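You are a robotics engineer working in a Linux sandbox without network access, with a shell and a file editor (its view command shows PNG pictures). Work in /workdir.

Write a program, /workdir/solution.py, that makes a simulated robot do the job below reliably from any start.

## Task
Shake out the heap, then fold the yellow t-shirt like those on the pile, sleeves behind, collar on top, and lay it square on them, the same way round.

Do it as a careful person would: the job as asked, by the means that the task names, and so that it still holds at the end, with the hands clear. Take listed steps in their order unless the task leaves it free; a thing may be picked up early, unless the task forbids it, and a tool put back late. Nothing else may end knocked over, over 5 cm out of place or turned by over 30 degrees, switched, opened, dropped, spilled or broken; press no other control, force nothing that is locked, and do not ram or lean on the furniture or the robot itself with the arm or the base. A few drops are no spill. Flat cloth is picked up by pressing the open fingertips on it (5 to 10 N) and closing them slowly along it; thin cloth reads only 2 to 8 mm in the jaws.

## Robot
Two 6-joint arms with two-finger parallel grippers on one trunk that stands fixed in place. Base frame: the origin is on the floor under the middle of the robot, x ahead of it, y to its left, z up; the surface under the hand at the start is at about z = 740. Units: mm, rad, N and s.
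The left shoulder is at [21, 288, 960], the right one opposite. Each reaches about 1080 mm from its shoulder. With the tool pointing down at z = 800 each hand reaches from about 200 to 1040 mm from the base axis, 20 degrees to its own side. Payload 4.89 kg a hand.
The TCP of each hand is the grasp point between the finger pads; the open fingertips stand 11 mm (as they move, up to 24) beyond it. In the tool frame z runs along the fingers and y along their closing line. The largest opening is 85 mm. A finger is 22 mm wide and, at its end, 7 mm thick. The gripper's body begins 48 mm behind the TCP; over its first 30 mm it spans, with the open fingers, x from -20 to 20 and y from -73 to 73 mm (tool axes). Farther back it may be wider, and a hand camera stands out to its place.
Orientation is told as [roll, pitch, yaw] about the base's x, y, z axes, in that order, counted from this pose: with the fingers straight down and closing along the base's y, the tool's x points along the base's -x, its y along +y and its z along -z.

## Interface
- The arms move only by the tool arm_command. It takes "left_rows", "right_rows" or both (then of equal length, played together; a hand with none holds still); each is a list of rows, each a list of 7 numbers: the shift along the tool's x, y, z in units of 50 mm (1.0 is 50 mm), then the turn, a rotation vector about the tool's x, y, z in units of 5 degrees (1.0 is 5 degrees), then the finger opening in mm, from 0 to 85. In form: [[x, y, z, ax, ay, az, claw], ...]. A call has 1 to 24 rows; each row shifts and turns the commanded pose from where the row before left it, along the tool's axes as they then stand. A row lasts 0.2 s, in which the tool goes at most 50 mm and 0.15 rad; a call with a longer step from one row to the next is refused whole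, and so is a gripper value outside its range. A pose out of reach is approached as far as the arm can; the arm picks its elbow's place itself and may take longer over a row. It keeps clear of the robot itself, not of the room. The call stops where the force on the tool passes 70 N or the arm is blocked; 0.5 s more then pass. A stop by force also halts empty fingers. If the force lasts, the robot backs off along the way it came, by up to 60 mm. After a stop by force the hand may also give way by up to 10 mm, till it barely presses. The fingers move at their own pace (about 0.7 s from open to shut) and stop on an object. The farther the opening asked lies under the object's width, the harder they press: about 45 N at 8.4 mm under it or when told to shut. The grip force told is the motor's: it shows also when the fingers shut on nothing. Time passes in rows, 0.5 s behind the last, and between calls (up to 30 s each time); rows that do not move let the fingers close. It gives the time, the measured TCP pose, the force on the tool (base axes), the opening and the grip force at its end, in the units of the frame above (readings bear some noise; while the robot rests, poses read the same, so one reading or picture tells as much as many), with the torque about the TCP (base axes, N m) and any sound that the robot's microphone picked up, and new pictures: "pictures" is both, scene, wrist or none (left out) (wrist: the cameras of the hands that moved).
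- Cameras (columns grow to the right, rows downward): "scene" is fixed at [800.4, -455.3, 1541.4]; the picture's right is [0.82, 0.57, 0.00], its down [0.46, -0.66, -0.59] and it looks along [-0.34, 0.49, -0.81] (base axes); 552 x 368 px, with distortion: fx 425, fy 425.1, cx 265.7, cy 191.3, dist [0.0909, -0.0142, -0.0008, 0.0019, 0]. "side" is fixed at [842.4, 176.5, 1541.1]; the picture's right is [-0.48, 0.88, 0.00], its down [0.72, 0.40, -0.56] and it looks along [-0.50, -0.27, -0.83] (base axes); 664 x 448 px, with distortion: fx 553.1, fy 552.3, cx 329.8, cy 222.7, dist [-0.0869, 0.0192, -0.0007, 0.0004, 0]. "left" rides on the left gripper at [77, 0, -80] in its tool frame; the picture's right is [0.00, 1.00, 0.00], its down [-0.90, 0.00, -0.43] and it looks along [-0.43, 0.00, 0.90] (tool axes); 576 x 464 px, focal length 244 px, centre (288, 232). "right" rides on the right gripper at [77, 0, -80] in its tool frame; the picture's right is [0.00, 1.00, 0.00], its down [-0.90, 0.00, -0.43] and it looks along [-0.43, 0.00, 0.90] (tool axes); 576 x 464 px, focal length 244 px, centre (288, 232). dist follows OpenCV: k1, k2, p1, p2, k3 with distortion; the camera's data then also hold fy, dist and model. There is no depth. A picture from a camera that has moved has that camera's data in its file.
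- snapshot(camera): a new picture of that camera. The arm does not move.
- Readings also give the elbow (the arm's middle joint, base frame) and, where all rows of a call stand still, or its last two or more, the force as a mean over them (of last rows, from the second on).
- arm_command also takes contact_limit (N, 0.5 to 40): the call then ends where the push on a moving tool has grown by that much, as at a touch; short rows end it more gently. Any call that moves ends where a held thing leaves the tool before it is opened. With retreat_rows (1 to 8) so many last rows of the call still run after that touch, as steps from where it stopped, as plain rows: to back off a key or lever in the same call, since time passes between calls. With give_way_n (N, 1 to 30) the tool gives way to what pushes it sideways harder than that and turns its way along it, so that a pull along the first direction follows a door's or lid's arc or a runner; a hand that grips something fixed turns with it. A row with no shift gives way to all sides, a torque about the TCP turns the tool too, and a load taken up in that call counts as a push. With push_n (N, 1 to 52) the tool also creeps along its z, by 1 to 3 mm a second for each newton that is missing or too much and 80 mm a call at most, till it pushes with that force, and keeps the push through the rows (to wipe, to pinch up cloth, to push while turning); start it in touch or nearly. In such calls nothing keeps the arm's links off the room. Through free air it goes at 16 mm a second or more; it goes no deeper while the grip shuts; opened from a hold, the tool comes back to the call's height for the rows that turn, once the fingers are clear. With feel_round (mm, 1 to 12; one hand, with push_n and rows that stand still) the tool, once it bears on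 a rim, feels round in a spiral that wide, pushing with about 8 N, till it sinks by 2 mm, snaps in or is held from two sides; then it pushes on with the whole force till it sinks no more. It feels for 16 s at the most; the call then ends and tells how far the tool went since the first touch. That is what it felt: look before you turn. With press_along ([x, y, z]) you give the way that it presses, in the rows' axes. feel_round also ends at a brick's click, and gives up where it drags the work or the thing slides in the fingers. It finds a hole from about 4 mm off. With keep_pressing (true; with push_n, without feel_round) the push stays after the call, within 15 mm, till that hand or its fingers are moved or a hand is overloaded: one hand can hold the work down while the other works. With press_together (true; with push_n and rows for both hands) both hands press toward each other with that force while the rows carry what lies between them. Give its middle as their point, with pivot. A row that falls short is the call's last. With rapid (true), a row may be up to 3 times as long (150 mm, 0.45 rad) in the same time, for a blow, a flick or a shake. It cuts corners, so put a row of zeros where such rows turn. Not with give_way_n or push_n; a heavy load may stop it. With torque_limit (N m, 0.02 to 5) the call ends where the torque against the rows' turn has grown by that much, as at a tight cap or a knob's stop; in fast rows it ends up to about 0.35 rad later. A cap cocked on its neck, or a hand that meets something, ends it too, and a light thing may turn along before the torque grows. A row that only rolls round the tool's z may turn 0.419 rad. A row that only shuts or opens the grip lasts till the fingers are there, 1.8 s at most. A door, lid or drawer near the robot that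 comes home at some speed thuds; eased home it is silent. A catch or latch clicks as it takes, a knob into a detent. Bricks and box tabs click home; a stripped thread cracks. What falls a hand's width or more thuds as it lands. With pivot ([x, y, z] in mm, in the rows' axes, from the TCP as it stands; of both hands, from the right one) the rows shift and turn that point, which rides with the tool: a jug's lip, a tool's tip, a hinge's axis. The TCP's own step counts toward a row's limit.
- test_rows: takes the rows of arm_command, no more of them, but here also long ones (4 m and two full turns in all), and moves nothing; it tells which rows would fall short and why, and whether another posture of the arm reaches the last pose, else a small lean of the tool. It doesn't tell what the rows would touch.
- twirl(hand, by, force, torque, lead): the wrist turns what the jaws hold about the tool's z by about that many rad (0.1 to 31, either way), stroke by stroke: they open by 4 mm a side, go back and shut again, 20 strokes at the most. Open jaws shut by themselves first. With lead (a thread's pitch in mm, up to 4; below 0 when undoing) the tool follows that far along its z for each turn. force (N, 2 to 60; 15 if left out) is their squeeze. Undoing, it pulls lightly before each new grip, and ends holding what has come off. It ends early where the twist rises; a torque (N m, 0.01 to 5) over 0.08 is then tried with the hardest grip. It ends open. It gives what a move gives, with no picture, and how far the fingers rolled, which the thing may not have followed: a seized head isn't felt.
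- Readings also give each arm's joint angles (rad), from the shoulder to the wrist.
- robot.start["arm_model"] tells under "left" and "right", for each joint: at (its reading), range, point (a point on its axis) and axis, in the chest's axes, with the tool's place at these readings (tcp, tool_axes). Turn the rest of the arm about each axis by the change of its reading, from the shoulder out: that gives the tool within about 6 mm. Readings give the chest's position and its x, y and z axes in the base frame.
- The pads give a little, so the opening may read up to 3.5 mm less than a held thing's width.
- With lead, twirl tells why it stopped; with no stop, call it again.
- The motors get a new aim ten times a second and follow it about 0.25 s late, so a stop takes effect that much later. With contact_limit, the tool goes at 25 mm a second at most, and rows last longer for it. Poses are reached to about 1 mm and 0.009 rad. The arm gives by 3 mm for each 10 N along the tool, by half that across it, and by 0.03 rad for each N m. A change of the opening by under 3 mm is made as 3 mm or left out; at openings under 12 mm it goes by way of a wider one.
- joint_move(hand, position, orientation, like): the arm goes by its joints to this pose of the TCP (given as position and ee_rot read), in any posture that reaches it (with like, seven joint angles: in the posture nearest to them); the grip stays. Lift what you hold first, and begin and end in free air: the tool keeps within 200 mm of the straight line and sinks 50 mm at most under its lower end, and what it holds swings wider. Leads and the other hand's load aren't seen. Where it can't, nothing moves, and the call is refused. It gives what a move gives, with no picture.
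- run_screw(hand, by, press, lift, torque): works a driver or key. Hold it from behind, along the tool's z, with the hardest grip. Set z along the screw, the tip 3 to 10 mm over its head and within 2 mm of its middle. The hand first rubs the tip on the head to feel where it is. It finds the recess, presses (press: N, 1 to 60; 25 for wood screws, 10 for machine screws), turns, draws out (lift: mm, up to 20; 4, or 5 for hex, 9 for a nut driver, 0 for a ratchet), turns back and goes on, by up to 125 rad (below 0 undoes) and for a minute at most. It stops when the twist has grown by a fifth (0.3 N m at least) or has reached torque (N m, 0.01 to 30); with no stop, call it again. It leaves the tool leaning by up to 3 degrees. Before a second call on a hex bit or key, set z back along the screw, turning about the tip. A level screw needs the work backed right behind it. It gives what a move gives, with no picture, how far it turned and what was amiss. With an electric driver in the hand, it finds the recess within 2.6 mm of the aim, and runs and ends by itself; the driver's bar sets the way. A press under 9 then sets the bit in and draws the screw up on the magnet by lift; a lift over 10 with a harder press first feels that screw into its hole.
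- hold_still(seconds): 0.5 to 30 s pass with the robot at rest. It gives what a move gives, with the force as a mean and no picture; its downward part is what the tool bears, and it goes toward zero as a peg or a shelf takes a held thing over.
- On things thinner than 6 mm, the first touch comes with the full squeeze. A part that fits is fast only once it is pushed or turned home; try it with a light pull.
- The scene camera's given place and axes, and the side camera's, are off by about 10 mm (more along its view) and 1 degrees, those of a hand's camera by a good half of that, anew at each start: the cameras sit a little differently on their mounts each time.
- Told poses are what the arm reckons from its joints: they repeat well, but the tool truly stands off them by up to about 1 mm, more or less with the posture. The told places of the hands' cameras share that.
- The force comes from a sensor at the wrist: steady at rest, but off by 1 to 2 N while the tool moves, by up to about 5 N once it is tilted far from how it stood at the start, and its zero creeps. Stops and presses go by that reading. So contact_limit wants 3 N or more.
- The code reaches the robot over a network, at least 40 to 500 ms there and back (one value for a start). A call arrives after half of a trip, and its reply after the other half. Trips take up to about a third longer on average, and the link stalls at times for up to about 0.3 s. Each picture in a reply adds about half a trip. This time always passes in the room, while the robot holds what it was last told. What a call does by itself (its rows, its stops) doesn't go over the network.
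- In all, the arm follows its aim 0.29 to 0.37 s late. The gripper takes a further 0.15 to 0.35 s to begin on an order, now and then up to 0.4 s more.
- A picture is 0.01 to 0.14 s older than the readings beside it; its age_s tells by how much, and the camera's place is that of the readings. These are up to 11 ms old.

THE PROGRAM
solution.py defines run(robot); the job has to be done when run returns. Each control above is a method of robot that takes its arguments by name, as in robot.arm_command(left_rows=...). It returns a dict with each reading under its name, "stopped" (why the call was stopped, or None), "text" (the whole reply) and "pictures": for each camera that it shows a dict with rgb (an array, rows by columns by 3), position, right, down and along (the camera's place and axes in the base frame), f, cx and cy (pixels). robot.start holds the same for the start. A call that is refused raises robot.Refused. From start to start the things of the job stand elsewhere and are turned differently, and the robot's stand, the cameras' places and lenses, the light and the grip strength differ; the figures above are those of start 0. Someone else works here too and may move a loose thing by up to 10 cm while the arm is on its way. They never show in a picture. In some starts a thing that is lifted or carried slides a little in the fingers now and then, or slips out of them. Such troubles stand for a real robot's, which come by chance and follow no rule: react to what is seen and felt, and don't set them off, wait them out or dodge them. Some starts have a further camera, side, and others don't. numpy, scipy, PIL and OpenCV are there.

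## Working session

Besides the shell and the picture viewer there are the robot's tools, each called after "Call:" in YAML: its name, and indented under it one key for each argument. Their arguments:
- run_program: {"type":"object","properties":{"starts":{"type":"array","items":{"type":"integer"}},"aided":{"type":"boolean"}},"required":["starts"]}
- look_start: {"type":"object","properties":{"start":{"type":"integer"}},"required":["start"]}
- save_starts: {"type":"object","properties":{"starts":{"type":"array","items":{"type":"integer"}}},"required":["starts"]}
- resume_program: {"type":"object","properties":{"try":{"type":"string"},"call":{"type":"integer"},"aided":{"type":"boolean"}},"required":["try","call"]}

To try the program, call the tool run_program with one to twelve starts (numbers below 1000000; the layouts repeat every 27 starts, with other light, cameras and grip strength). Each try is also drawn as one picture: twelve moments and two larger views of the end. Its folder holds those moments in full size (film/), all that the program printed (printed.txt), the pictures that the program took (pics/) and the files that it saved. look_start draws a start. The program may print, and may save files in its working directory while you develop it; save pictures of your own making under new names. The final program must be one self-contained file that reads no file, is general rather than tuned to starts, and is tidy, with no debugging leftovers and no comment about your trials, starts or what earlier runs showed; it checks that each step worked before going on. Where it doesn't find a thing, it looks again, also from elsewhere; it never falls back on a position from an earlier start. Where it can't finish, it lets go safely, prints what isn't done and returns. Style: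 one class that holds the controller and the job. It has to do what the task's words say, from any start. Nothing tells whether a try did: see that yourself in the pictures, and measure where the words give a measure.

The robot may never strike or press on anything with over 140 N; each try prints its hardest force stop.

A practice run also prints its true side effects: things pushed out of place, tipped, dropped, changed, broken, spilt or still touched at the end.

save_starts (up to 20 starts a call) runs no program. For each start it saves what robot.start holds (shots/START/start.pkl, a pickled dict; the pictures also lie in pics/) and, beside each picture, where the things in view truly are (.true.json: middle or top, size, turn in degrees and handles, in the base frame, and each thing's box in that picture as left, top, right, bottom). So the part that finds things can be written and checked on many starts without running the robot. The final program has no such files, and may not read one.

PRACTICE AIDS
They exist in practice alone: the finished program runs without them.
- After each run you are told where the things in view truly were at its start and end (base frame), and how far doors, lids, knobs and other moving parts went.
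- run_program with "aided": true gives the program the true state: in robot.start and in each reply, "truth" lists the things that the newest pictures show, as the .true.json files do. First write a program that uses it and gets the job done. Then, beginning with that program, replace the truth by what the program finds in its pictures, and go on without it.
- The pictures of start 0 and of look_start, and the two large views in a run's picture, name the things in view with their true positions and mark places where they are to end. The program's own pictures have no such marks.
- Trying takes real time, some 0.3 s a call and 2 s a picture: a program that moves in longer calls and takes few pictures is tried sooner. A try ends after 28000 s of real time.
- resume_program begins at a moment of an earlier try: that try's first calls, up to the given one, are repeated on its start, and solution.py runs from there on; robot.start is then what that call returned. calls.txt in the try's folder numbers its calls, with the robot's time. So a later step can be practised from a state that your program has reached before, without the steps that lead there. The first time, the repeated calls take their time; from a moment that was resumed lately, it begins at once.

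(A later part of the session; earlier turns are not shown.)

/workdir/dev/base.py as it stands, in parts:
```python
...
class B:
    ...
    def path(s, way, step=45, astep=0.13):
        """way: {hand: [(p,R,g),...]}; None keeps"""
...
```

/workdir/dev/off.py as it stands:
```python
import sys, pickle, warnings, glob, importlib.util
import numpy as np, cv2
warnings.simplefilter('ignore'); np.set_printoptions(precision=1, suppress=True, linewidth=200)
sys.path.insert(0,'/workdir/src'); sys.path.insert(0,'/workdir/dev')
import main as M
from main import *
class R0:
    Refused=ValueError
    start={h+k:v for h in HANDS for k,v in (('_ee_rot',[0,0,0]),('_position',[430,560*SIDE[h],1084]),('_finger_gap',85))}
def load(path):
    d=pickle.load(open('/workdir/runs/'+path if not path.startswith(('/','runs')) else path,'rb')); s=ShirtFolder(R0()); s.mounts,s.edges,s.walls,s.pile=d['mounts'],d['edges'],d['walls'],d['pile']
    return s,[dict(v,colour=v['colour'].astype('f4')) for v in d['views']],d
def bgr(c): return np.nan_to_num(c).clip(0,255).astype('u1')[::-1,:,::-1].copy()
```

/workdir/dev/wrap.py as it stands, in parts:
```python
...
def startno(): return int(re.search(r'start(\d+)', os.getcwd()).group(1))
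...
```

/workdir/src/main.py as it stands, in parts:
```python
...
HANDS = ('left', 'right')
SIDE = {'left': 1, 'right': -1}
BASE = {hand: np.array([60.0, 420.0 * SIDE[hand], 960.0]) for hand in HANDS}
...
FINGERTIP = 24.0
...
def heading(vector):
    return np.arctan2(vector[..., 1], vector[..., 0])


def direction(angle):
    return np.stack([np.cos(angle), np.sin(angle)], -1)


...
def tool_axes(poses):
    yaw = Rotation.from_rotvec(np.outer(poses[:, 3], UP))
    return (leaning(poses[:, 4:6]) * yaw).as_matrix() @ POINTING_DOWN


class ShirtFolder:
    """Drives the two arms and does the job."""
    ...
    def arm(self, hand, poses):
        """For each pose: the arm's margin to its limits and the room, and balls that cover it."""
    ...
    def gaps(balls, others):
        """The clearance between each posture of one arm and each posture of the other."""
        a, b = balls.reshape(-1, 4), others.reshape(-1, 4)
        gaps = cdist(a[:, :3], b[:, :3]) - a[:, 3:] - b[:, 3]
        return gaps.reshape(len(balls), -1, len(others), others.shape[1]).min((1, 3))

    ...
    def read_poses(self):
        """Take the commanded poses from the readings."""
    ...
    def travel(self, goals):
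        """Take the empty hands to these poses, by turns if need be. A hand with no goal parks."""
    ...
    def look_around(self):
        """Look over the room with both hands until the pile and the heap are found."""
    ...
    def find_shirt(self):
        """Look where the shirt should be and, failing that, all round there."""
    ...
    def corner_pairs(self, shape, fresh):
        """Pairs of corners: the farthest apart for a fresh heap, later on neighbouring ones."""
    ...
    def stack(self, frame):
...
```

```bash
cd /workdir; python3 - <<'E'
import pickle
d=pickle.load(open('shots/0/start.pkl','rb'))
print(d.keys()); 
import json
print(json.dumps(d['arm_model'])[:3000]); print(d['text'])
E
head -c 1500 runs/010_start350/calls.txt
```

```text
dict_keys(['stopped', 'text', 'time_s', 'left_position', 'left_ee_rot', 'left_wrist_force', 'left_moment', 'left_finger_gap', 'left_grip_force', 'left_joint angles', 'left_elbow', 'right_position', 'right_ee_rot', 'right_wrist_force', 'right_moment', 'right_finger_gap', 'right_grip_force', 'right_joint angles', 'right_elbow', 'chest position', 'chest axes', 'pictures', 'arm_model'])
{"left": {"at": [0.29025, 0.12846, 0.0, 1.53013, 1.65859, 1.57062, 0.2906], "range": [[-2.96706, 2.96706], [-1.65806, 1.95477], [0.0, 0.0], [0.03491, 2.86234], [-1.15192, 4.76475], [-2.96706, 2.96706], [-3.05433, 3.05433]], "point": [[60.0, 420.0, 0.0], [20.5, 287.8, 0.0], [20.5, 287.8, 0.0], [110.2, 397.7, 421.5], [484.3, 286.0, 387.2], [448.0, 164.3, 387.2], [543.8, 135.6, 287.2]], "axis": [[0.0, 0.0, -1.0], [0.2862, 0.9582, 0.0], [0.0, 0.0, 0.0], [0.2862, 0.9582, 0.0], [-0.2862, -0.9582, 0.0], [0.9582, -0.2862, 0.0], [0.0, 0.0002, 1.0]], "slides": [false, false, false, false, false, false, false], "tcp": [543.8, 135.6, 145.1], "tool_axes":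 [[-1.0, -0.0004, 0.0], [-0.0004, 1.0, -0.0002], [0.0, -0.0002, -1.0]]}, "right": {"at": [-0.1487, 0.22969, 0.0, 1.57638, 1.80642, 1.57237, -0.1501], "range": [[-2.96706, 2.96706], [-1.65806, 1.95477], [0.0, 0.0], [0.03491, 2.86234], [-1.15192, 4.76475], [-2.96706, 2.96706], [-3.05433, 3.05433]], "point": [[60.0, -420.0, 0.0], [80.5, -283.5, 0.0], [80.5, -283.5, 0.0], [156.7, -427.4, 413.8], [533.7, -483.9, 322.5], [552.6, -358.3, 322.5], [651.5, -373.3, 222.5]], "axis": [[0.0, 0.0, 1.0], [0.1482, 0.989, 0.0], [0.0, 0.0, 0.0], [0.1482, 0.989, 0.0], [-0.1482, -0.989, 0.0], [-0.989, 0.1482, -0.0004], [0.0002, -0.0017, -1.0]], "slides": [false, false, false, false, false, false, false], "tcp": [651.5, -373.5, 80.5], "tool_axes": [[-1.0, -0.0013, -0.0002], [-0.0013, 1.0, -0.0017], [0.0002, -0.0017, -1.0]]}}
time_s: 0.0
left_position: [543.8, 135.7, 1105.1]
left_ee_rot: [0.0, 0.0, 0.0]
left_wrist_force: [0.0, 0.0, 0.0]
left_moment: [0.0, 0.0, 0.0]
left_finger_gap: 85.2
left_grip_force: 0.0
left_joint angles: [0.29, 0.129, 0.0, 1.531, 1.658, 1.571, 0.291]
left_elbow: [109.9, 397.9, 1382.0]
right_position: [651.6, -373.5, 1040.4]
right_ee_rot: [-0.001, 0.0, 0.002]
right_wrist_force: [0.0, 0.0, 0.0]
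right_moment: [0.0, 0.0, 0.0]
right_finger_gap: 85.2
right_grip_force: 0.0
right_joint angles: [-0.148, 0.23, 0.0, 1.576, 1.806, 1.573, -0.15]
right_elbow: [156.9, -427.1, 1374.0]
chest position: [0.0, -0.0, 960.1]
chest axes: [[1.0, 0.0004, 0.0], [-0.0004, 1.0, 0.0], [0.0, 0.0, 1.0]]
1 1.5 s arm_command
2 2.8 s hold_still
3 2.9 s snapshot
4 3.0 s snapshot
5 5.1 s arm_command
6 6.2 s hold_still
7 6.3 s snapshot
8 6.5 s snapshot
9 9.7 s arm_command
10 10.8 s hold_still
11 10.9 s snapshot
12 11.1 s snapshot
13 13.2 s arm_command
14 14.3 s hold_still
15 14.3 s snapshot
16 14.5 s snapshot
17 18.4 s arm_command
18 19.5 s hold_still
19 19.6 s snapshot
20 23.0 s arm_command
21 24.1 s hold_still
22 24.2 s snapshot
23 27.2 s arm_command
24 28.4 s hold_still
25 28.4 s snapshot
26 31.8 s arm_command
27 32.9 s hold_still
28 33.0 s snapshot
29 37.0 s arm_command
30 38.8 s arm_command
31 45.2 s arm_command
32 48.8 s arm_command
33 54.2 s arm_command
34 56.6 s arm_command
35 59.8 s arm_command
36 62.4 s hold_still
37 66.2 s arm_command
38 67.6 s arm_command
39 69.2 s arm_command
40 70.8 s arm_command
41 74.0 s arm_command
42 75.0 s hold_still
43 75.2 s snapshot
44 78.4 s arm_command
45 79.5 s hold_still
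46 79.6 s snapshot
47 81.2 s arm_command
48 82.3 s hold_still
49 82.5 s snapshot
50 85.8 s arm_command
51 86.9 s hold_still
52 86.9 s snapshot
53 94.4 s arm_command
54 97.1 s arm_command
55 99.5 s arm_command
56 104.5 s arm_command
57 107.7 s arm_command
58 110.3 s hold_still
59 114.5 s arm_command
60 115.9 s arm_command
61 117.5 s arm_command
62 119.0 s arm_command
63 122.4 s arm_command
64 123.5 s hold_still
65 123.6 s snapshot
66 126.8 s arm_command
67 127.9 s hold_still
68 128.0 s snapshot
69 131.5 s arm_command
70 133.3 s arm_command
71 135.7 s arm_command
72 136.7 s
```

```bash
cd /workdir; cat > dev/p1.py <<'E'
def variant(cls):
    class V(cls):
        def run(s):
            s.look_around(); shape = s.find_shirt()
            pickle.dump(dict(edges=s.edges, walls=s.walls, pile={k: x for k, x in s.pile.items() if k != 'views'}, heap=s.shirt_place, tips=s.corner_pairs(shape, True)[0]), open('layout.pkl', 'wb'))
            s.travel({h: np.r_[560, 400 * SIDE[h], 1000, 0, 0, 0, 30] for h in HANDS}); s.read_poses()
            rng = np.random.default_rng(startno()); out = []; t0 = time.time(); s.walls = np.zeros((0, 3)); s.pile = None
            while time.time() - t0 < 170:
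                n = 60; c = np.c_[rng.uniform(350, 900, n), rng.uniform(-400, 450, n), rng.choice([750, 750, 880, 1150], n)]; a = rng.uniform(-0.3, np.pi + 0.3, n); d = rng.uniform(110, 420, n)[:, None] / 2 * direction(a)
                P = {}
                for h in HANDS:
                    p = c.copy(); p[:, :2] += SIDE[h] * d
                    P[h] = np.c_[p, heading(p[:, :2] - BASE[h][:2]) + rng.uniform(-2, 2, n), rng.uniform(0, 0.6, n)[:, None] * direction(rng.uniform(0, 7, n)), np.full(n, 30)]
                (ml, bl), (mr, br) = [s.arm(h, P[h]) for h in HANDS]
                for i in np.flatnonzero((ml > 0) & (mr > 0)):
                    g = s.gaps(bl[i:i + 1], br[i:i + 1])[0, 0]
                    if not -5 < g < 70: continue
                    k = {}; ways = {}
                    for h in HANDS:
                        q = P[h][i].copy(); q[1] += SIDE[h] * 150
                        poses = np.array([s.pose[h], q, P[h][i]]); ways[h] = poses; axes = tool_axes(poses); back = axes[:-1].transpose(0, 2, 1)
                        shifts = back @ np.diff(poses[:, :3] - FINGERTIP * axes[:, :, 2], axis=0)[..., None]
                        k[h + '_rows'] = np.c_[shifts[..., 0] / 50, np.degrees(Rotation.from_matrix(back @ axes[1:]).as_rotvec()) / 5, [30, 30]].tolist()
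                    try: r = s.robot.r.test_rows(**k)
                    except s.robot.Refused as e: r = dict(text='refused ' + str(e))
                    out.append((ways, g, r['text']))
            pickle.dump(out, open('probe.pkl', 'wb'))
    return V
E
cat src/main.py dev/wrap.py dev/p1.py > solution.py
```

```text
(no output)
```

Call:
run_program:
  starts: [3,5,7,10,11,14,15,17,18,20,23,25]
  aided: true

```text
start 3: the program ran to its end; ended at 129 s after 428 calls; force stops 0; side effects: none; picture: runs/026_start3/film.png
truly, at the start (base frame, mm): yellow tie-dyed t-shirt middle [786.0, 0.0, 774.0], its own corners (two of the hem, then the upper outer ends) [[866.0, 11.0, 742.0], [795.0, -3.0, 741.0], [734.0, 96.0, 741.0], [844.0, -74.0, 741.0]], the middle of its top edge [698.0, 20.0, 748.0], 20% lying open; folded blue t-shirt middle [563.0, -549.0, 771.0], turned -105.0 degrees; folded pink t-shirt middle [569.0, -553.0, 750.0], turned -106.0 degrees
truly, at the end (base frame, mm): yellow tie-dyed t-shirt middle [786.0, 0.0, 774.0], its own corners (two of the hem, then the upper outer ends) [[866.0, 11.0, 742.0], [795.0, -3.0, 741.0], [734.0, 96.0, 741.0], [844.0, -74.0, 741.0]], the middle of its top edge [698.0, 20.0, 748.0], 20% lying open; folded blue t-shirt middle [563.0, -549.0, 771.0], turned -105.0 degrees; folded pink t-shirt middle [569.0, -553.0, 750.0], turned -106.0 degrees

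start 5: the program ran to its end; ended at 102 s after 504 calls; force stops 0; side effects: none; picture: runs/026_start5/film.png
truly, at the start (base frame, mm): yellow tie-dyed t-shirt middle [646.0, 0.0, 774.0], its own corners (two of the hem, then the upper outer ends) [[704.0, 55.0, 742.0], [655.0, 2.0, 741.0], [548.0, 46.0, 741.0], [736.0, -26.0, 741.0]], the middle of its top edge [563.0, -36.0, 748.0], 20% lying open
truly, at the end (base frame, mm): yellow tie-dyed t-shirt middle [646.0, 0.0, 774.0], its own corners (two of the hem, then the upper outer ends) [[704.0, 55.0, 742.0], [655.0, 2.0, 741.0], [548.0, 46.0, 741.0], [736.0, -26.0, 741.0]], the middle of its top edge [563.0, -36.0, 748.0], 20% lying open; folded blue t-shirt middle [858.0, -424.0, 771.0], turned -29.0 degrees; folded pink t-shirt middle [858.0, -414.0, 750.0], turned -30.0 degrees

start 7: the program ran to its end; ended at 131 s after 447 calls; force stops 0; side effects: none; picture: runs/026_start7/film.png
truly, at the start (base frame, mm): yellow tie-dyed t-shirt middle [691.0, 26.0, 774.0], its own corners (two of the hem, then the upper outer ends) [[771.0, 35.0, 742.0], [699.0, 23.0, 741.0], [641.0, 123.0, 741.0], [747.0, -49.0, 741.0]], the middle of its top edge [603.0, 49.0, 748.0], 20% lying open; folded blue t-shirt middle [473.0, -422.0, 771.0], turned -82.0 degrees; folded pink t-shirt middle [481.0, -415.0, 750.0], turned -83.0 degrees
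truly, at the end (base frame, mm): yellow tie-dyed t-shirt middle [691.0, 26.0, 774.0], its own corners (two of the hem, then the upper outer ends) [[771.0, 35.0, 742.0], [699.0, 23.0, 741.0], [641.0, 123.0, 741.0], [747.0, -49.0, 741.0]], the middle of its top edge [603.0, 49.0, 748.0], 20% lying open; folded blue t-shirt middle [473.0, -422.0, 771.0], turned -82.0 degrees; folded pink t-shirt middle [481.0, -415.0, 750.0], turned -83.0 degrees

start 10: the program ran to its end; ended at 129 s after 412 calls; force stops 0; side effects: none; picture: runs/026_start10/film.png
truly, at the start (base frame, mm): yellow tie-dyed t-shirt middle [705.0, 51.0, 774.0], its own corners (two of the hem, then the upper outer ends) [[777.0, 86.0, 742.0], [714.0, 51.0, 741.0], [626.0, 126.0, 741.0], [782.0, -1.0, 741.0]], the middle of its top edge [614.0, 43.0, 748.0], 20% lying open; folded blue t-shirt middle [918.0, -401.0, 771.0], turned -48.0 degrees; folded pink t-shirt middle [924.0, -398.0, 750.0], turned -49.0 degrees
truly, at the end (base frame, mm): yellow tie-dyed t-shirt middle [705.0, 51.0, 774.0], its own corners (two of the hem, then the upper outer ends) [[777.0, 86.0, 742.0], [714.0, 51.0, 741.0], [626.0, 126.0, 741.0], [782.0, -1.0, 741.0]], the middle of its top edge [614.0, 43.0, 748.0], 20% lying open; folded blue t-shirt middle [918.0, -401.0, 771.0], turned -48.0 degrees

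start 11: the program ran to its end; ended at 72 s after 588 calls; force stops 0; side effects: none; picture: runs/026_start11/film.png
truly, at the start (base frame, mm): yellow tie-dyed t-shirt middle [636.0, 49.0, 774.0], its own corners (two of the hem, then the upper outer ends) [[690.0, 109.0, 742.0], [644.0, 52.0, 741.0], [534.0, 89.0, 741.0], [727.0, 30.0, 741.0]], the middle of its top edge [555.0, 8.0, 748.0], 20% lying open; folded blue t-shirt middle [871.0, -430.0, 771.0], turned -41.0 degrees; folded pink t-shirt middle [874.0, -421.0, 750.0], turned -42.0 degrees
truly, at the end (base frame, mm): yellow tie-dyed t-shirt middle [636.0, 49.0, 774.0], its own corners (two of the hem, then the upper outer ends) [[690.0, 109.0, 742.0], [644.0, 52.0, 741.0], [534.0, 89.0, 741.0], [727.0, 30.0, 741.0]], the middle of its top edge [555.0, 8.0, 748.0], 20% lying open; folded blue t-shirt middle [871.0, -430.0, 771.0], turned -41.0 degrees; folded pink t-shirt middle [874.0, -421.0, 750.0], turned -42.0 degrees

start 14: the program ran to its end; ended at 134 s after 420 calls; force stops 0; side effects: none; picture: runs/026_start14/film.png
truly, at the start (base frame, mm): yellow tie-dyed t-shirt middle [716.0, 30.0, 774.0], its own corners (two of the hem, then the upper outer ends) [[763.0, 95.0, 742.0], [724.0, 34.0, 741.0], [610.0, 58.0, 741.0], [809.0, 20.0, 741.0]], the middle of its top edge [640.0, -20.0, 748.0], 20% lying open
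truly, at the end (base frame, mm): yellow tie-dyed t-shirt middle [716.0, 30.0, 774.0], its own corners (two of the hem, then the upper outer ends) [[763.0, 95.0, 742.0], [724.0, 34.0, 741.0], [610.0, 58.0, 741.0], [809.0, 20.0, 741.0]], the middle of its top edge [640.0, -20.0, 748.0], 20% lying open; folded blue t-shirt middle [892.0, -432.0, 771.0], turned -62.0 degrees; folded pink t-shirt middle [897.0, -429.0, 750.0], turned -64.0 degrees

start 15: the program ran to its end; ended at 62 s after 591 calls; force stops 0; side effects: none; picture: runs/026_start15/film.png
truly, at the start (base frame, mm): yellow tie-dyed t-shirt middle [706.0, 81.0, 774.0], its own corners (two of the hem, then the upper outer ends) [[761.0, 139.0, 742.0], [714.0, 84.0, 741.0], [605.0, 123.0, 741.0], [797.0, 60.0, 741.0]], the middle of its top edge [624.0, 42.0, 748.0], 20% lying open
truly, at the end (base frame, mm): yellow tie-dyed t-shirt middle [706.0, 81.0, 774.0], its own corners (two of the hem, then the upper outer ends) [[761.0, 139.0, 742.0], [714.0, 84.0, 741.0], [605.0, 123.0, 741.0], [797.0, 60.0, 741.0]], the middle of its top edge [624.0, 42.0, 748.0], 20% lying open

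start 17: the program ran to its end; ended at 113 s after 467 calls; force stops 0; side effects: none; picture: runs/026_start17/film.png
truly, at the start (base frame, mm): yellow tie-dyed t-shirt middle [775.0, 174.0, 774.0], its own corners (two of the hem, then the upper outer ends) [[811.0, 246.0, 742.0], [782.0, 179.0, 741.0], [666.0, 187.0, 741.0], [868.0, 179.0, 741.0]], the middle of its top edge [707.0, 113.0, 748.0], 20% lying open
truly, at the end (base frame, mm): yellow tie-dyed t-shirt middle [775.0, 174.0, 774.0], its own corners (two of the hem, then the upper outer ends) [[811.0, 246.0, 742.0], [782.0, 179.0, 741.0], [666.0, 187.0, 741.0], [868.0, 179.0, 741.0]], the middle of its top edge [707.0, 113.0, 748.0], 20% lying open

start 18: the program ran to its end; ended at 154 s after 383 calls; force stops 0; side effects: none; picture: runs/026_start18/film.png
truly, at the start (base frame, mm): yellow tie-dyed t-shirt middle [486.0, 469.0, 774.0], its own corners (two of the hem, then the upper outer ends) [[510.0, 546.0, 742.0], [492.0, 476.0, 741.0], [377.0, 464.0, 741.0], [577.0, 490.0, 741.0]], the middle of its top edge [429.0, 398.0, 748.0], 20% lying open
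truly, at the end (base frame, mm): yellow tie-dyed t-shirt middle [486.0, 469.0, 774.0], its own corners (two of the hem, then the upper outer ends) [[510.0, 546.0, 742.0], [492.0, 476.0, 741.0], [377.0, 464.0, 741.0], [577.0, 490.0, 741.0]], the middle of its top edge [429.0, 398.0, 748.0], 20% lying open; folded blue t-shirt middle [896.0, 324.0, 771.0], turned 0.0 degrees; folded pink t-shirt middle [896.0, 331.0, 750.0], turned -2.0 degrees

start 20: the program ran to its end; ended at 112 s after 477 calls; force stops 0; side effects: none; picture: runs/026_start20/film.png
truly, at the start (base frame, mm): yellow tie-dyed t-shirt middle [760.0, 45.0, 774.0], its own corners (two of the hem, then the upper outer ends) [[798.0, 117.0, 742.0], [768.0, 50.0, 741.0], [652.0, 59.0, 741.0], [854.0, 49.0, 741.0]], the middle of its top edge [692.0, -15.0, 748.0], 20% lying open
truly, at the end (base frame, mm): yellow tie-dyed t-shirt middle [760.0, 45.0, 774.0], its own corners (two of the hem, then the upper outer ends) [[798.0, 117.0, 742.0], [768.0, 50.0, 741.0], [652.0, 59.0, 741.0], [854.0, 49.0, 741.0]], the middle of its top edge [692.0, -15.0, 748.0], 20% lying open

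start 23: the program ran to its end; ended at 74 s after 569 calls; force stops 0; side effects: none; picture: runs/026_start23/film.png
truly, at the start (base frame, mm): yellow tie-dyed t-shirt middle [673.0, -2.0, 774.0], its own corners (two of the hem, then the upper outer ends) [[726.0, 58.0, 742.0], [682.0, 1.0, 741.0], [571.0, 36.0, 741.0], [765.0, -20.0, 741.0]], the middle of its top edge [593.0, -45.0, 748.0], 20% lying open
truly, at the end (base frame, mm): yellow tie-dyed t-shirt middle [673.0, -2.0, 774.0], its own corners (two of the hem, then the upper outer ends) [[726.0, 58.0, 742.0], [682.0, 1.0, 741.0], [571.0, 36.0, 741.0], [765.0, -20.0, 741.0]], the middle of its top edge [593.0, -45.0, 748.0], 20% lying open; folded blue t-shirt middle [894.0, -447.0, 771.0], turned -60.0 degrees; folded pink t-shirt middle [900.0, -445.0, 750.0], turned -61.0 degrees

start 25: the program ran to its end; ended at 114 s after 447 calls; force stops 0; side effects: none; picture: runs/026_start25/film.png
truly, at the start (base frame, mm): yellow tie-dyed t-shirt middle [708.0, 105.0, 774.0], its own corners (two of the hem, then the upper outer ends) [[777.0, 146.0, 742.0], [717.0, 106.0, 741.0], [622.0, 174.0, 741.0], [790.0, 60.0, 741.0]], the middle of its top edge [618.0, 90.0, 748.0], 20% lying open
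truly, at the end (base frame, mm): yellow tie-dyed t-shirt middle [708.0, 105.0, 774.0], its own corners (two of the hem, then the upper outer ends) [[777.0, 146.0, 742.0], [717.0, 106.0, 741.0], [622.0, 174.0, 741.0], [790.0, 60.0, 741.0]], the middle of its top edge [618.0, 90.0, 748.0], 20% lying open; folded blue t-shirt middle [913.0, -473.0, 771.0], turned -47.0 degrees
```

```bash
cd /workdir; for d in runs/026*; do echo $d $(grep -h '^pile' $d/log.txt | cut -c1-200); done; cat > dev/fitarm.py <<'E'
import sys,glob,pickle,re; sys.path[:0]=['/workdir/dev']
from off import *
s=ShirtFolder(R0()); D=[]
for f in glob.glob('/workdir/runs/026*/probe.pkl'): D+=pickle.load(open(f,'rb'))
from collections import Counter
print(len(D)); print(Counter(re.sub(r'[\d.]+','N',d[2])[:260] for d in D).most_common(8))
E
python3 dev/fitarm.py
```

```text
runs/026_start10 pile (array([ 917.7, -403.4]), np.float64(42.6), array([223. , 187.8]), np.float64(772.0)) edges [ 976.4 -263.3 -186.4 2575.8]
runs/026_start11 pile (array([ 868.9, -431.8]), np.float64(49.1), array([223.7, 188.9]), np.float64(772.0)) edges [ 925.4 -215.6 -130.4 2558.1]
runs/026_start14 pile (array([ 890.2, -434.6]), np.float64(28.1), array([222.3, 186.4]), np.float64(774.0)) edges [ 925.4 -261.8 -130.4 2579.3]
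runs/026_start15 pile (array([ 950. , -499.5]), np.float64(24.4), array([219.2, 184.3]), np.float64(778.0)) edges [ 929.8 -315.2 -134.8 2667.7]
runs/026_start17 pile (array([ 937.2, -375.4]), np.float64(51.7), array([219.6, 186.6]), np.float64(778.0)) edges [1026.8 -268.5 -226.8 2576. ]
runs/026_start18 pile (array([900., 321.]), np.float64(90.0), array([224., 188.]), np.float64(772.0)) edges [2530. 932.5 -262.5 -132.5]
runs/026_start20 pile (array([ 955.6, -491.7]), np.float64(41.8), array([221.8, 186.5]), np.float64(768.0)) edges [ 923.1 -311.1 -133.1 2653.6]
runs/026_start23 pile (array([ 892.3, -449.2]), np.float64(29.7), array([223.8, 188.3]), np.float64(772.0)) edges [ 929. -312.4 -134. 2589.9]
runs/026_start25 pile (array([ 909.6, -476.5]), np.float64(42.6), array([220.6, 185.5]), np.float64(776.0)) edges [ 933.8 -259.9 -138.8 2622.4]
runs/026_start3 pile (array([ 560.5, -547. ]), np.float64(345.3), array([225.5, 185.2]), np.float64(774.0)) edges [1182.5 137.5 -382.5 2185. ]
runs/026_start5 pile (array([ 857.8, -424.8]), np.float64(61.4), array([224.7, 189. ]), np.float64(772.0)) edges [ 933.4 -261.5 -138.4 2544. ]
runs/026_start7 pile (array([ 469.9, -422. ]), np.float64(7.9), array([221.4, 182. ]), np.float64(778.0)) edges [1082.5 237.5 -282.5 2040. ]
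5385
[('every row is in reach', 5193), ('left hand would fall short: row N (row N: the arm would meet the other arm; short by N mm and N rad; another posture of the arm reaches the last pose)\nright hand would fall short: row N (row N: the arm would meet the other arm; short by N mm and N rad; another', 49), ('right hand would fall short: row N (row N: the arm would meet the other arm; short by N mm and N rad; another posture of the arm reaches the last pose)', 22), ('left hand would fall short: row N (row N: the arm would meet the other arm; short by N mm and N rad; another posture of the arm reaches the last pose)', 16), ("left hand would fall short: row N (row N: the arm would meet the robot's body; short by N mm and N rad; another posture of the arm reaches the last pose)", 11), ('left hand would fall short: row N (row N: the arm would meet the other arm; short by N mm and N rad; another posture of the arm reaches the last pose)\nright hand would fall short: row N (row N: the arm would meet the other arm; short by N mm and N rad; no clea', 11), ("right hand would fall short: row N (row N: the arm would meet the robot's body; short by N mm and N rad; another posture of the arm reaches the last pose)", 10), ("left hand would fall short: row N, N (row N: the arm would meet the robot's body; short by N mm and N rad; another posture of the arm reaches the last pose)", 8)]
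```

```bash
cd /workdir; cat > dev/fitarm.py <<'E'
import sys,glob,pickle,re; sys.path[:0]=['/workdir/dev']
from off import *
s=ShirtFolder(R0()); D=[]
for f in glob.glob('/workdir/runs/026*/probe.pkl'): D+=pickle.load(open(f,'rb'))
def pts(h,P):
    b=s.arm(h,P)[1][...,:3]; ax=tool_axes(P)
    wrist=P[:,:3]-266*ax[:,:,2]; tcp=P[:,:3]-24*ax[:,:,2]
    joint,fore,elbow=b[:,11],b[:,14],b[:,20]; sh=b[:,21]-(b[:,22]-b[:,21])
    return np.stack([sh,elbow,fore,joint,wrist,tcp],1)
def segd(A,B):
    t=np.linspace(0,1,21)[:,None]; a=A[:-1,None]+t*(A[1:]-A[:-1])[:,None]; b=B[:-1,None]+t*(B[1:]-B[:-1])[:,None]
    return cdist(a.reshape(-1,3),b.reshape(-1,3)).reshape(5,21,5,21).min((1,3))
ok=[];bad=[]
for w,g,t in D:
    if 'every row' in t: ok.append((g,segd(pts('left',w['left'][2:])[0],pts('right',w['right'][2:])[0])))
    elif 'other arm' in t and 'body' not in t and 'joint' not in t and 'row 1' not in t:
        bad.append((g,segd(pts('left',w['left'][2:])[0],pts('right',w['right'][2:])[0]),re.findall(r'short by ([\d.]+)',t)))
O=np.array([o[1] for o in ok]); np.set_printoptions(precision=0)
lo=O.min(0); print('least distances among passes\n',lo,'\n',np.percentile(O,0.2,axis=0)); print(len(bad))
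for g,d,sh in sorted(bad,key=lambda b:-b[0])[:60]:
    k=np.unravel_index((d-np.minimum(lo,lo.T)).argmin(),d.shape); print(round(g),k,d[k].round(),(d-np.minimum(lo,lo.T)).min().round(),sh)
E
python3 dev/fitarm.py
```

```text
least distances among passes
 [[460. 252. 179. 147. 147.]
 [254. 121. 100.  90.  90.]
 [187. 110. 100.  92.  88.]
 [112.  92.  91.  80.  83.]
 [112.  92.  88.  78.  86.]] 
 [[503. 312. 228. 188. 190.]
 [291. 192. 135. 114. 115.]
 [213. 129. 127.  99.  96.]
 [184. 114.  97.  90.  91.]
 [184. 114.  93.  90.  93.]]
119
70 (np.int64(0), np.int64(4)) 183.0 71.0 ['22.0', '95.0']
69 (np.int64(0), np.int64(2)) 230.0 51.0 ['5.0']
69 (np.int64(2), np.int64(3)) 205.0 114.0 ['59.0']
69 (np.int64(1), np.int64(4)) 201.0 111.0 ['9.0']
68 (np.int64(1), np.int64(4)) 158.0 68.0 ['66.0']
67 (np.int64(1), np.int64(3)) 164.0 74.0 ['19.0', '35.0']
66 (np.int64(1), np.int64(4)) 155.0 64.0 ['8.0']
66 (np.int64(1), np.int64(4)) 155.0 65.0 ['50.0', '66.0']
64 (np.int64(1), np.int64(3)) 196.0 106.0 ['143.0']
64 (np.int64(2), np.int64(0)) 224.0 45.0 ['113.0', '88.0']
64 (np.int64(4), np.int64(0)) 183.0 70.0 ['88.0', '86.0']
64 (np.int64(4), np.int64(0)) 187.0 75.0 ['70.0', '66.0']
64 (np.int64(4), np.int64(1)) 156.0 66.0 ['61.0', '45.0']
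63 (np.int64(0), np.int64(2)) 237.0 59.0 ['16.0']
63 (np.int64(2), np.int64(4)) 199.0 111.0 ['70.0']
63 (np.int64(0), np.int64(3)) 189.0 77.0 ['89.0', '90.0']
62 (np.int64(0), np.int64(4)) 189.0 77.0 ['41.0', '29.0']
62 (np.int64(0), np.int64(2)) 236.0 58.0 ['131.0']
62 (np.int64(0), np.int64(4)) 181.0 69.0 ['52.0', '50.0']
60 (np.int64(2), np.int64(1)) 188.0 88.0 ['111.0']
60 (np.int64(4), np.int64(2)) 195.0 107.0 ['18.0']
59 (np.int64(0), np.int64(2)) 221.0 43.0 ['41.0']
58 (np.int64(3), np.int64(0)) 183.0 71.0 ['94.0', '81.0']
58 (np.int64(2), np.int64(4)) 184.0 96.0 ['109.0', '129.0']
58 (np.int64(4), np.int64(0)) 174.0 62.0 ['102.0', '88.0']
57 (np.int64(3), np.int64(0)) 180.0 68.0 ['77.0', '77.0']
57 (np.int64(4), np.int64(4)) 170.0 84.0 ['15.0']
56 (np.int64(2), np.int64(0)) 256.0 77.0 ['94.0']
56 (np.int64(0), np.int64(2)) 228.0 49.0 ['113.0']
55 (np.int64(2), np.int64(0)) 248.0 69.0 ['74.0', '64.0']
54 (np.int64(2), np.int64(0)) 245.0 67.0 ['5.0']
54 (np.int64(2), np.int64(4)) 182.0 94.0 ['78.0']
54 (np.int64(2), np.int64(4)) 193.0 105.0 ['17.0', '35.0']
54 (np.int64(2), np.int64(3)) 193.0 101.0 ['109.0']
54 (np.int64(2), np.int64(3)) 193.0 102.0 ['59.0']
53 (np.int64(1), np.int64(0)) 326.0 75.0 ['52.0', '57.0']
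52 (np.int64(0), np.int64(4)) 166.0 54.0 ['68.0', '83.0']
52 (np.int64(4), np.int64(4)) 181.0 95.0 ['59.0']
52 (np.int64(0), np.int64(4)) 180.0 67.0 ['86.0', '100.0']
52 (np.int64(1), np.int64(4)) 140.0 50.0 ['28.0']
52 (np.int64(4), np.int64(1)) 155.0 65.0 ['91.0', '84.0']
52 (np.int64(4), np.int64(0)) 159.0 47.0 ['108.0', '98.0']
51 (np.int64(1), np.int64(0)) 303.0 51.0 ['84.0', '67.0']
51 (np.int64(1), np.int64(0)) 287.0 35.0 ['135.0']
50 (np.int64(1), np.int64(4)) 142.0 52.0 ['50.0', '38.0']
50 (np.int64(4), np.int64(0)) 155.0 43.0 ['101.0', '93.0']
49 (np.int64(0), np.int64(1)) 316.0 65.0 ['64.0', '64.0']
49 (np.int64(3), np.int64(0)) 183.0 71.0 ['61.0', '56.0']
47 (np.int64(0), np.int64(3)) 163.0 51.0 ['86.0', '86.0']
47 (np.int64(0), np.int64(2)) 243.0 64.0 ['58.0', '39.0']
47 (np.int64(2), np.int64(4)) 180.0 93.0 ['84.0']
47 (np.int64(1), np.int64(0)) 192.0 -60.0 ['47.0', '61.0']
47 (np.int64(0), np.int64(2)) 239.0 61.0 ['16.0']
46 (np.int64(0), np.int64(4)) 206.0 94.0 ['112.0', '103.0']
45 (np.int64(3), np.int64(1)) 157.0 66.0 ['48.0', '48.0']
45 (np.int64(2), np.int64(0)) 251.0 73.0 ['32.0']
45 (np.int64(4), np.int64(4)) 156.0 69.0 ['130.0']
45 (np.int64(3), np.int64(1)) 137.0 47.0 ['29.0', '29.0']
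45 (np.int64(4), np.int64(2)) 180.0 93.0 ['39.0']
44 (np.int64(1), np.int64(2)) 187.0 86.0 ['138.0', '104.0']
```

```bash
cd /workdir; cat >> dev/fitarm.py <<'E'
print('----')
rows=[]
for w,g,t in D:
    if 'other arm' in t and 'body' not in t and 'joint' not in t and 'row 1' not in t:
        P={h:np.linspace(w[h][1],w[h][2],16) for h in HANDS}; B={h:s.arm(h,P[h])[1] for h in HANDS}
        G=s.gaps(B['left'],B['right']); sh={h:float((re.findall(h+r' hand.*?short by ([\d.]+)',t) or [0])[0]) for h in HANDS}
        st={h:(w[h][2]+(w[h][1]-w[h][2])*sh[h]/150)[None] for h in HANDS}; b={h:s.arm(h,st[h])[1][0] for h in HANDS}
        gg=cdist(b['left'][:,:3],b['right'][:,:3])-b['left'][:,3:]-b['right'][:,3]; k=np.unravel_index(gg.argmin(),gg.shape)
        d=segd(pts('left',st['left'])[0],pts('right',st['right'])[0])
        rows.append((round(g),round(np.diag(G).min()),round(gg.min()),int(k[0]),int(k[1]),sh['left'],sh['right'],d[0].round().astype(int).tolist(),d[:,0].round().astype(int).tolist(),w['left'][2,:3].round().tolist(),w['right'][2,:3].round().tolist()))
for r in sorted(rows,key=lambda r:-r[2])[:119:2]: print(*r)
E
python3 dev/fitarm.py | sed -n '/----/,$p'
```

```text
----
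58 58 221 12 5 109.0 129.0 [673, 579, 472, 420, 402] [673, 673, 816, 816, 898] [441.0, 486.0, 880.0] [266.0, 395.0, 880.0]
43 43 188 20 4 105.0 118.0 [780, 466, 380, 308, 303] [780, 780, 810, 810, 857] [653.0, 203.0, 1150.0] [332.0, 237.0, 1150.0]
22 22 185 20 4 120.0 134.0 [764, 469, 371, 309, 305] [764, 764, 794, 794, 860] [647.0, 247.0, 1150.0] [258.0, 297.0, 1150.0]
52 52 181 20 5 86.0 100.0 [817, 480, 413, 333, 311] [817, 817, 871, 871, 835] [655.0, 148.0, 1150.0] [334.0, 221.0, 1150.0]
63 63 180 20 10 89.0 90.0 [746, 453, 372, 299, 299] [746, 746, 894, 894, 975] [712.0, 466.0, 880.0] [373.0, 320.0, 880.0]
34 34 178 20 10 89.0 111.0 [733, 454, 376, 296, 296] [733, 733, 863, 863, 942] [912.0, 291.0, 880.0] [508.0, 293.0, 880.0]
19 19 174 20 10 120.0 104.0 [712, 455, 369, 295, 295] [712, 712, 817, 817, 894] [826.0, 224.0, 880.0] [545.0, 272.0, 880.0]
50 50 170 9 19 101.0 93.0 [776, 775, 738, 738, 757] [776, 437, 366, 280, 280] [203.0, -218.0, 1150.0] [575.0, -112.0, 1150.0]
52 52 170 20 2 68.0 83.0 [776, 454, 376, 300, 282] [776, 776, 750, 750, 799] [651.0, 128.0, 1150.0] [310.0, 181.0, 1150.0]
57 57 167 10 20 77.0 77.0 [698, 698, 834, 834, 917] [698, 444, 365, 287, 287] [526.0, -275.0, 750.0] [874.0, -326.0, 750.0]
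62 62 166 19 10 0.0 131.0 [681, 434, 349, 287, 287] [681, 681, 750, 750, 825] [624.0, 476.0, 880.0] [234.0, 404.0, 880.0]
26 26 162 20 10 95.0 95.0 [718, 437, 347, 276, 276] [718, 718, 793, 793, 864] [922.0, 233.0, 880.0] [524.0, 196.0, 880.0]
17 17 161 10 20 127.0 116.0 [769, 769, 765, 765, 810] [769, 432, 362, 277, 277] [182.0, -182.0, 1150.0] [596.0, -158.0, 1150.0]
38 38 160 20 10 104.0 122.0 [719, 430, 341, 273, 273] [719, 723, 902, 902, 956] [721.0, 438.0, 880.0] [375.0, 434.0, 880.0]
64 64 158 10 20 113.0 88.0 [683, 683, 774, 774, 852] [683, 425, 344, 278, 278] [365.0, -301.0, 880.0] [671.0, -379.0, 880.0]
-5 -5 155 10 20 136.0 122.0 [698, 698, 804, 804, 882] [698, 432, 345, 282, 282] [397.0, -381.0, 880.0] [678.0, -362.0, 880.0]
47 47 150 20 9 86.0 86.0 [750, 416, 338, 258, 258] [750, 750, 999, 999, 958] [469.0, 522.0, 1150.0] [341.0, 352.0, 1150.0]
38 38 146 12 9 89.0 98.0 [651, 543, 466, 391, 391] [651, 651, 658, 658, 717] [458.0, 307.0, 750.0] [311.0, 208.0, 750.0]
56 56 144 19 10 0.0 113.0 [671, 409, 328, 259, 259] [671, 671, 743, 743, 812] [540.0, 412.0, 880.0] [267.0, 381.0, 880.0]
51 51 142 10 19 135.0 0.0 [673, 673, 691, 691, 759] [673, 404, 339, 268, 268] [192.0, -327.0, 880.0] [577.0, -297.0, 880.0]
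64 64 139 12 3 0.0 143.0 [669, 497, 411, 336, 336] [669, 669, 706, 706, 767] [536.0, 435.0, 880.0] [304.0, 372.0, 880.0]
56 56 136 8 12 94.0 0.0 [668, 668, 738, 738, 800] [668, 430, 333, 287, 287] [335.0, -303.0, 880.0] [669.0, -481.0, 880.0]
25 25 133 20 10 109.0 122.0 [653, 393, 325, 252, 252] [653, 653, 788, 788, 863] [721.0, 294.0, 750.0] [378.0, 394.0, 750.0]
30 30 130 5 4 135.0 0.0 [746, 746, 744, 744, 774] [746, 441, 345, 281, 281] [329.0, -324.0, 1150.0] [488.0, -333.0, 1150.0]
64 64 127 10 12 61.0 45.0 [732, 730, 695, 695, 741] [732, 441, 343, 281, 279] [263.0, -212.0, 1150.0] [605.0, -199.0, 1150.0]
28 28 124 20 10 93.0 105.0 [679, 404, 322, 260, 260] [679, 679, 805, 805, 871] [676.0, 379.0, 880.0] [475.0, 299.0, 880.0]
69 69 123 12 10 0.0 59.0 [633, 447, 331, 322, 323] [633, 633, 769, 769, 856] [520.0, 569.0, 880.0] [291.0, 283.0, 880.0]
34 34 120 12 5 0.0 128.0 [737, 451, 348, 293, 293] [737, 737, 722, 722, 779] [434.0, 467.0, 1150.0] [324.0, 359.0, 1150.0]
47 47 115 19 10 58.0 39.0 [654, 398, 306, 256, 256] [654, 654, 768, 768, 843] [908.0, 172.0, 750.0] [527.0, 185.0, 750.0]
47 47 115 12 5 0.0 84.0 [672, 521, 412, 364, 364] [672, 672, 747, 747, 819] [578.0, 453.0, 880.0] [320.0, 409.0, 880.0]
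50 50 112 19 8 50.0 38.0 [700, 407, 311, 250, 239] [700, 699, 674, 674, 715] [597.0, 206.0, 1150.0] [327.0, 220.0, 1150.0]
43 43 109 12 3 0.0 136.0 [700, 505, 423, 348, 348] [700, 701, 726, 726, 756] [623.0, 490.0, 750.0] [244.0, 397.0, 750.0]
54 54 107 12 8 0.0 109.0 [654, 486, 403, 334, 334] [654, 654, 672, 672, 736] [464.0, 535.0, 750.0] [249.0, 353.0, 750.0]
45 45 105 12 9 0.0 130.0 [649, 473, 375, 319, 319] [649, 649, 668, 668, 736] [492.0, 360.0, 880.0] [357.0, 310.0, 880.0]
42 42 100 19 10 37.0 44.0 [644, 379, 276, 262, 263] [644, 644, 738, 738, 744] [688.0, 335.0, 880.0] [424.0, 235.0, 880.0]
32 32 94 12 10 0.0 66.0 [608, 457, 343, 318, 318] [608, 608, 716, 716, 794] [415.0, 429.0, 880.0] [292.0, 282.0, 880.0]
39 39 93 12 9 0.0 58.0 [588, 386, 294, 248, 248] [588, 587, 588, 588, 660] [593.0, 373.0, 750.0] [328.0, 393.0, 750.0]
59 59 83 12 15 0.0 41.0 [559, 333, 254, 197, 197] [559, 559, 576, 576, 645] [685.0, 393.0, 750.0] [274.0, 434.0, 750.0]
45 45 80 10 18 29.0 29.0 [672, 667, 629, 629, 674] [672, 380, 288, 219, 219] [247.0, -153.0, 1150.0] [653.0, -149.0, 1150.0]
5 5 79 12 7 0.0 110.0 [698, 514, 420, 356, 356] [698, 698, 693, 693, 735] [498.0, 486.0, 880.0] [233.0, 343.0, 880.0]
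-2 -2 76 9 12 88.0 0.0 [680, 680, 691, 691, 746] [680, 507, 399, 358, 358] [229.0, -298.0, 880.0] [494.0, -388.0, 880.0]
69 69 73 12 10 9.0 0.0 [655, 464, 352, 326, 231] [655, 655, 682, 682, 748] [808.0, 370.0, 1150.0] [456.0, 238.0, 1150.0]
57 57 72 12 9 0.0 15.0 [637, 513, 400, 363, 363] [637, 638, 656, 656, 736] [413.0, 489.0, 750.0] [338.0, 347.0, 750.0]
69 69 71 19 10 0.0 5.0 [584, 316, 234, 200, 200] [584, 584, 588, 588, 656] [701.0, 272.0, 880.0] [319.0, 199.0, 880.0]
37 37 65 12 9 0.0 28.0 [642, 484, 368, 351, 351] [642, 651, 684, 684, 760] [434.0, 485.0, 750.0] [317.0, 387.0, 750.0]
18 18 64 9 18 29.0 29.0 [618, 618, 676, 676, 750] [618, 363, 245, 219, 219] [536.0, -250.0, 880.0] [929.0, -203.0, 880.0]
47 47 64 15 12 47.0 61.0 [584, 542, 428, 428, 453] [584, 286, 271, 221, 221] [197.0, -25.0, 880.0] [537.0, 79.0, 880.0]
54 54 59 10 18 5.0 0.0 [603, 603, 684, 684, 758] [603, 367, 249, 237, 238] [582.0, -212.0, 750.0] [832.0, -364.0, 750.0]
37 37 56 19 9 11.0 15.0 [681, 352, 270, 192, 192] [681, 651, 560, 560, 599] [469.0, 308.0, 1150.0] [256.0, 249.0, 1150.0]
29 29 53 18 8 9.0 20.0 [652, 359, 255, 207, 207] [652, 649, 622, 622, 683] [696.0, 250.0, 1150.0] [442.0, 291.0, 1150.0]
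33 33 48 19 10 14.0 14.0 [605, 319, 233, 197, 197] [605, 605, 677, 677, 745] [702.0, 349.0, 880.0] [302.0, 343.0, 880.0]
11 11 28 10 19 14.0 12.0 [558, 558, 605, 605, 673] [558, 323, 232, 208, 208] [524.0, -109.0, 750.0] [724.0, -78.0, 750.0]
20 20 27 8 18 7.0 0.0 [638, 633, 594, 594, 654] [638, 341, 238, 195, 192] [495.0, -265.0, 1150.0] [761.0, -234.0, 1150.0]
23 23 25 18 10 6.0 0.0 [608, 343, 231, 195, 195] [608, 607, 605, 605, 675] [773.0, 161.0, 880.0] [560.0, 75.0, 880.0]
5 5 12 14 12 8.0 0.0 [613, 586, 508, 508, 543] [613, 404, 313, 278, 278] [275.0, -197.0, 880.0] [627.0, -124.0, 880.0]
3 3 11 12 9 0.0 15.0 [616, 439, 338, 295, 295] [616, 614, 603, 603, 668] [501.0, 457.0, 750.0] [278.0, 344.0, 750.0]
3 3 6 12 14 5.0 0.0 [563, 379, 282, 275, 278] [563, 551, 512, 512, 578] [503.0, 408.0, 750.0] [201.0, 281.0, 750.0]
-3 -3 3 12 14 0.0 6.0 [576, 377, 272, 255, 255] [576, 565, 517, 517, 586] [599.0, 405.0, 750.0] [360.0, 438.0, 750.0]
-1 -31 -26 12 10 53.0 50.0 [666, 510, 388, 384, 387] [666, 650, 583, 583, 637] [629.0, -87.0, 880.0] [508.0, -71.0, 880.0]
-3 -45 -27 12 10 73.0 62.0 [619, 540, 451, 441, 441] [619, 601, 542, 542, 577] [548.0, 34.0, 750.0] [393.0, -81.0, 750.0]
```

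```bash
cd /workdir; cat > dev/fitarm2.py <<'E'
import sys,glob,pickle,re; sys.path[:0]=['/workdir/dev']
from off import *
s=ShirtFolder(R0()); D=[]
for f in glob.glob('/workdir/runs/026*/probe.pkl'): D+=pickle.load(open(f,'rb'))
D=[d for d in D if 'every row' in d[2] or ('other arm' in d[2] and 'body' not in d[2] and 'joint' not in d[2] and 'row 1' not in d[2])]
y=np.array(['other arm' in d[2] for d in D])
B={h:s.arm(h,np.array([d[0][h][2] for d in D]))[1] for h in HANDS}
G=np.linalg.norm(B['left'][:,:,None,:3]-B['right'][:,None,:,:3],axis=-1)-B['left'][:,:,None,3]-B['right'][:,None,:,3]
G=np.minimum(G,G.transpose(0,2,1)); g=G.min((1,2)); left=np.ones(len(y),bool)
print([ (a,round(y[(g>a)&(g<a+15)].mean(),3)) for a in range(-5,70,15)])
for it in range(8):
    best=(0,)
    for i in range(26):
        for j in range(i,26):
            x=G[left,i,j]; o=np.argsort(x); c=np.cumsum(y[left][o]); sc=c-0.25*(np.arange(len(o))+1-c); k=sc.argmax()
            if sc[k]>best[0]: best=(sc[k],i,j,x[o[k]],c[k],k+1)
    if len(best)==1: break
    print(best); left&=G[:,best[1],best[2]]>best[3]
print(y[left].sum(),g[left&y].round())
# same poses by position
import collections
k=G.reshape(len(y),-1).argmin(1); C=collections.defaultdict(lambda:[0,0])
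for kk,yy in zip(k,y): C[tuple(sorted(divmod(int(kk),26)))][int(yy)]+=1
print({a:b for a,b in C.items() if b[1]})
E
python3 dev/fitarm2.py
```

```text
[(-5, np.float64(0.024)), (10, np.float64(0.014)), (25, np.float64(0.016)), (40, np.float64(0.031)), (55, np.float64(0.027))]
(np.float64(54.0), 8, 20, np.float64(135.08633233247116), np.int64(63), np.int64(99))
(np.float64(14.75), 2, 21, np.float64(297.70593745314983), np.int64(34), np.int64(111))
(np.float64(3.25), 10, 13, np.float64(42.462055237858294), np.int64(4), np.int64(7))
(np.float64(2.25), 11, 20, np.float64(119.62518189272629), np.int64(3), np.int64(6))
(np.float64(1.0), 0, 19, np.float64(142.66686256264248), np.int64(1), np.int64(1))
(np.float64(1.0), 5, 21, np.float64(258.1909645879557), np.int64(3), np.int64(11))
(np.float64(1.0), 6, 14, np.float64(90.6492593231246), np.int64(2), np.int64(6))
(np.float64(0.75), 9, 20, np.float64(84.5221832537662), np.int64(1), np.int64(2))
8 [44. 54. 57. 54. 38. 37. 54. 54.]
{(8, 12): [330, 8], (9, 12): [811, 9], (5, 12): [119, 4], (10, 17): [42, 1], (9, 20): [0, 5], (10, 12): [368, 6], (5, 19): [0, 1], (9, 18): [10, 5], (10, 19): [25, 14], (3, 12): [14, 1], (12, 14): [18, 5], (7, 12): [52, 1], (9, 19): [3, 6], (10, 18): [96, 9], (4, 12): [31, 2], (10, 20): [5, 18], (12, 15): [63, 4], (8, 18): [4, 5], (2, 12): [12, 1], (4, 20): [0, 1], (8, 19): [0, 5], (5, 20): [0, 2], (3, 19): [0, 2], (2, 20): [0, 2], (10, 24): [0, 1], (3, 20): [0, 1]}
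```

```bash
cd /workdir; cat > dev/fitarm3.py <<'E'
exec(open('/workdir/dev/fitarm2.py').read().split('for it in range(8)')[0])
from scipy.optimize import minimize
G0=np.linalg.norm(B['left'][:,:,None,:3]-B['right'][:,None,:,:3],axis=-1)-B['left'][:,:,None,3]-B['right'][:,None,:,3]
def gap(e):
    x=np.r_[np.zeros(16),e]; return (G0-x[:,None]-x).min((1,2))
def loss(e):
    g=gap(e); return (np.clip(g[y]+5,0,40)).sum()*3+np.clip(-g[~y]-5,0,25).sum()+0.05*abs(e).sum()
e=np.zeros(10)
for it in range(4):
    for k in (9,4,3,8,7,6,5,2,1,0):
        c=np.arange(0,170,10); L=[loss(np.r_[e[:k],v,e[k+1:]]) for v in c]; e[k]=c[np.argmin(L)]
    g=gap(e); print(e,(g[y]>0).sum(),np.sort(g[y])[-15:].round(),(g[~y]<-5).sum())
E
python3 dev/fitarm3.py
```

```text
[(-5, np.float64(0.024)), (10, np.float64(0.014)), (25, np.float64(0.016)), (40, np.float64(0.031)), (55, np.float64(0.027))]
[ 10.   0.   0.   0.  90. 160. 160. 160. 160. 160.] 35 [28. 32. 35. 37. 45. 47. 52. 52. 54. 54. 54. 57. 58. 63. 69.] 92
[ 10.   0.   0.   0.  90. 160. 160.   0.   0.   0.] 35 [35. 36. 37. 42. 45. 47. 52. 54. 54. 54. 57. 58. 60. 63. 69.] 82
[ 10.   0.   0.   0.  90. 160. 160.   0.   0.   0.] 35 [35. 36. 37. 42. 45. 47. 52. 54. 54. 54. 57. 58. 60. 63. 69.] 82
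[ 10.   0.   0.   0.  90. 160. 160.   0.   0.   0.] 35 [35. 36. 37. 42. 45. 47. 52. 54. 54. 54. 57. 58. 60. 63. 69.] 82
```

```bash
cd /workdir; cat > dev/p2.py <<'E'
def variant(cls):
    class V(cls):
        def run(s):
            if startno() < 27:
                s.look_around(); shape = s.find_shirt()
                pickle.dump(dict(edges=s.edges, walls=s.walls, pile={k: x for k, x in s.pile.items() if k != 'views'}, heap=s.shirt_place, tips=s.corner_pairs(shape, True)[0]), open('layout.pkl', 'wb'))
            s.travel({h: np.r_[560, 400 * SIDE[h], 1000, 0, 0, 0, 30] for h in HANDS}); s.read_poses()
            import glob
            seeds = [d[0] for f in sorted(glob.glob('/workdir/runs/026*/probe.pkl')) for d in pickle.load(open(f, 'rb')) if 'other arm' in d[2] and 'body' not in d[2] and 'joint' not in d[2]]
            rng = np.random.default_rng(startno()); out = []; t0 = time.time()
            while time.time() - t0 < 100:
                w = seeds[rng.integers(len(seeds))]; k = {}; ways = {}
                for h in HANDS:
                    p = w[h][2] + np.r_[rng.normal(0, 15, 2), 0, rng.normal(0, 0.2), rng.normal(0, 0.08, 2), 0]; q = p.copy(); q[1] += SIDE[h] * 130; p[1] -= SIDE[h] * 20
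                    poses = np.vstack([s.pose[h], np.linspace(q, p, 24)]); ways[h] = poses; axes = tool_axes(poses); back = axes[:-1].transpose(0, 2, 1)
                    shifts = back @ np.diff(poses[:, :3] - FINGERTIP * axes[:, :, 2], axis=0)[..., None]
                    k[h + '_rows'] = np.c_[shifts[..., 0] / 50, np.degrees(Rotation.from_matrix(back @ axes[1:]).as_rotvec()) / 5, np.full(24, 30)].tolist()
                try: r = s.robot.r.test_rows(**k)
                except s.robot.Refused as e: r = dict(text='refused ' + str(e))
                out.append((ways, 0, r['text']))
            pickle.dump(out, open('probe.pkl', 'wb'))
    return V
E
cat src/main.py dev/wrap.py dev/p2.py > solution.py
```

```text
(no output)
```

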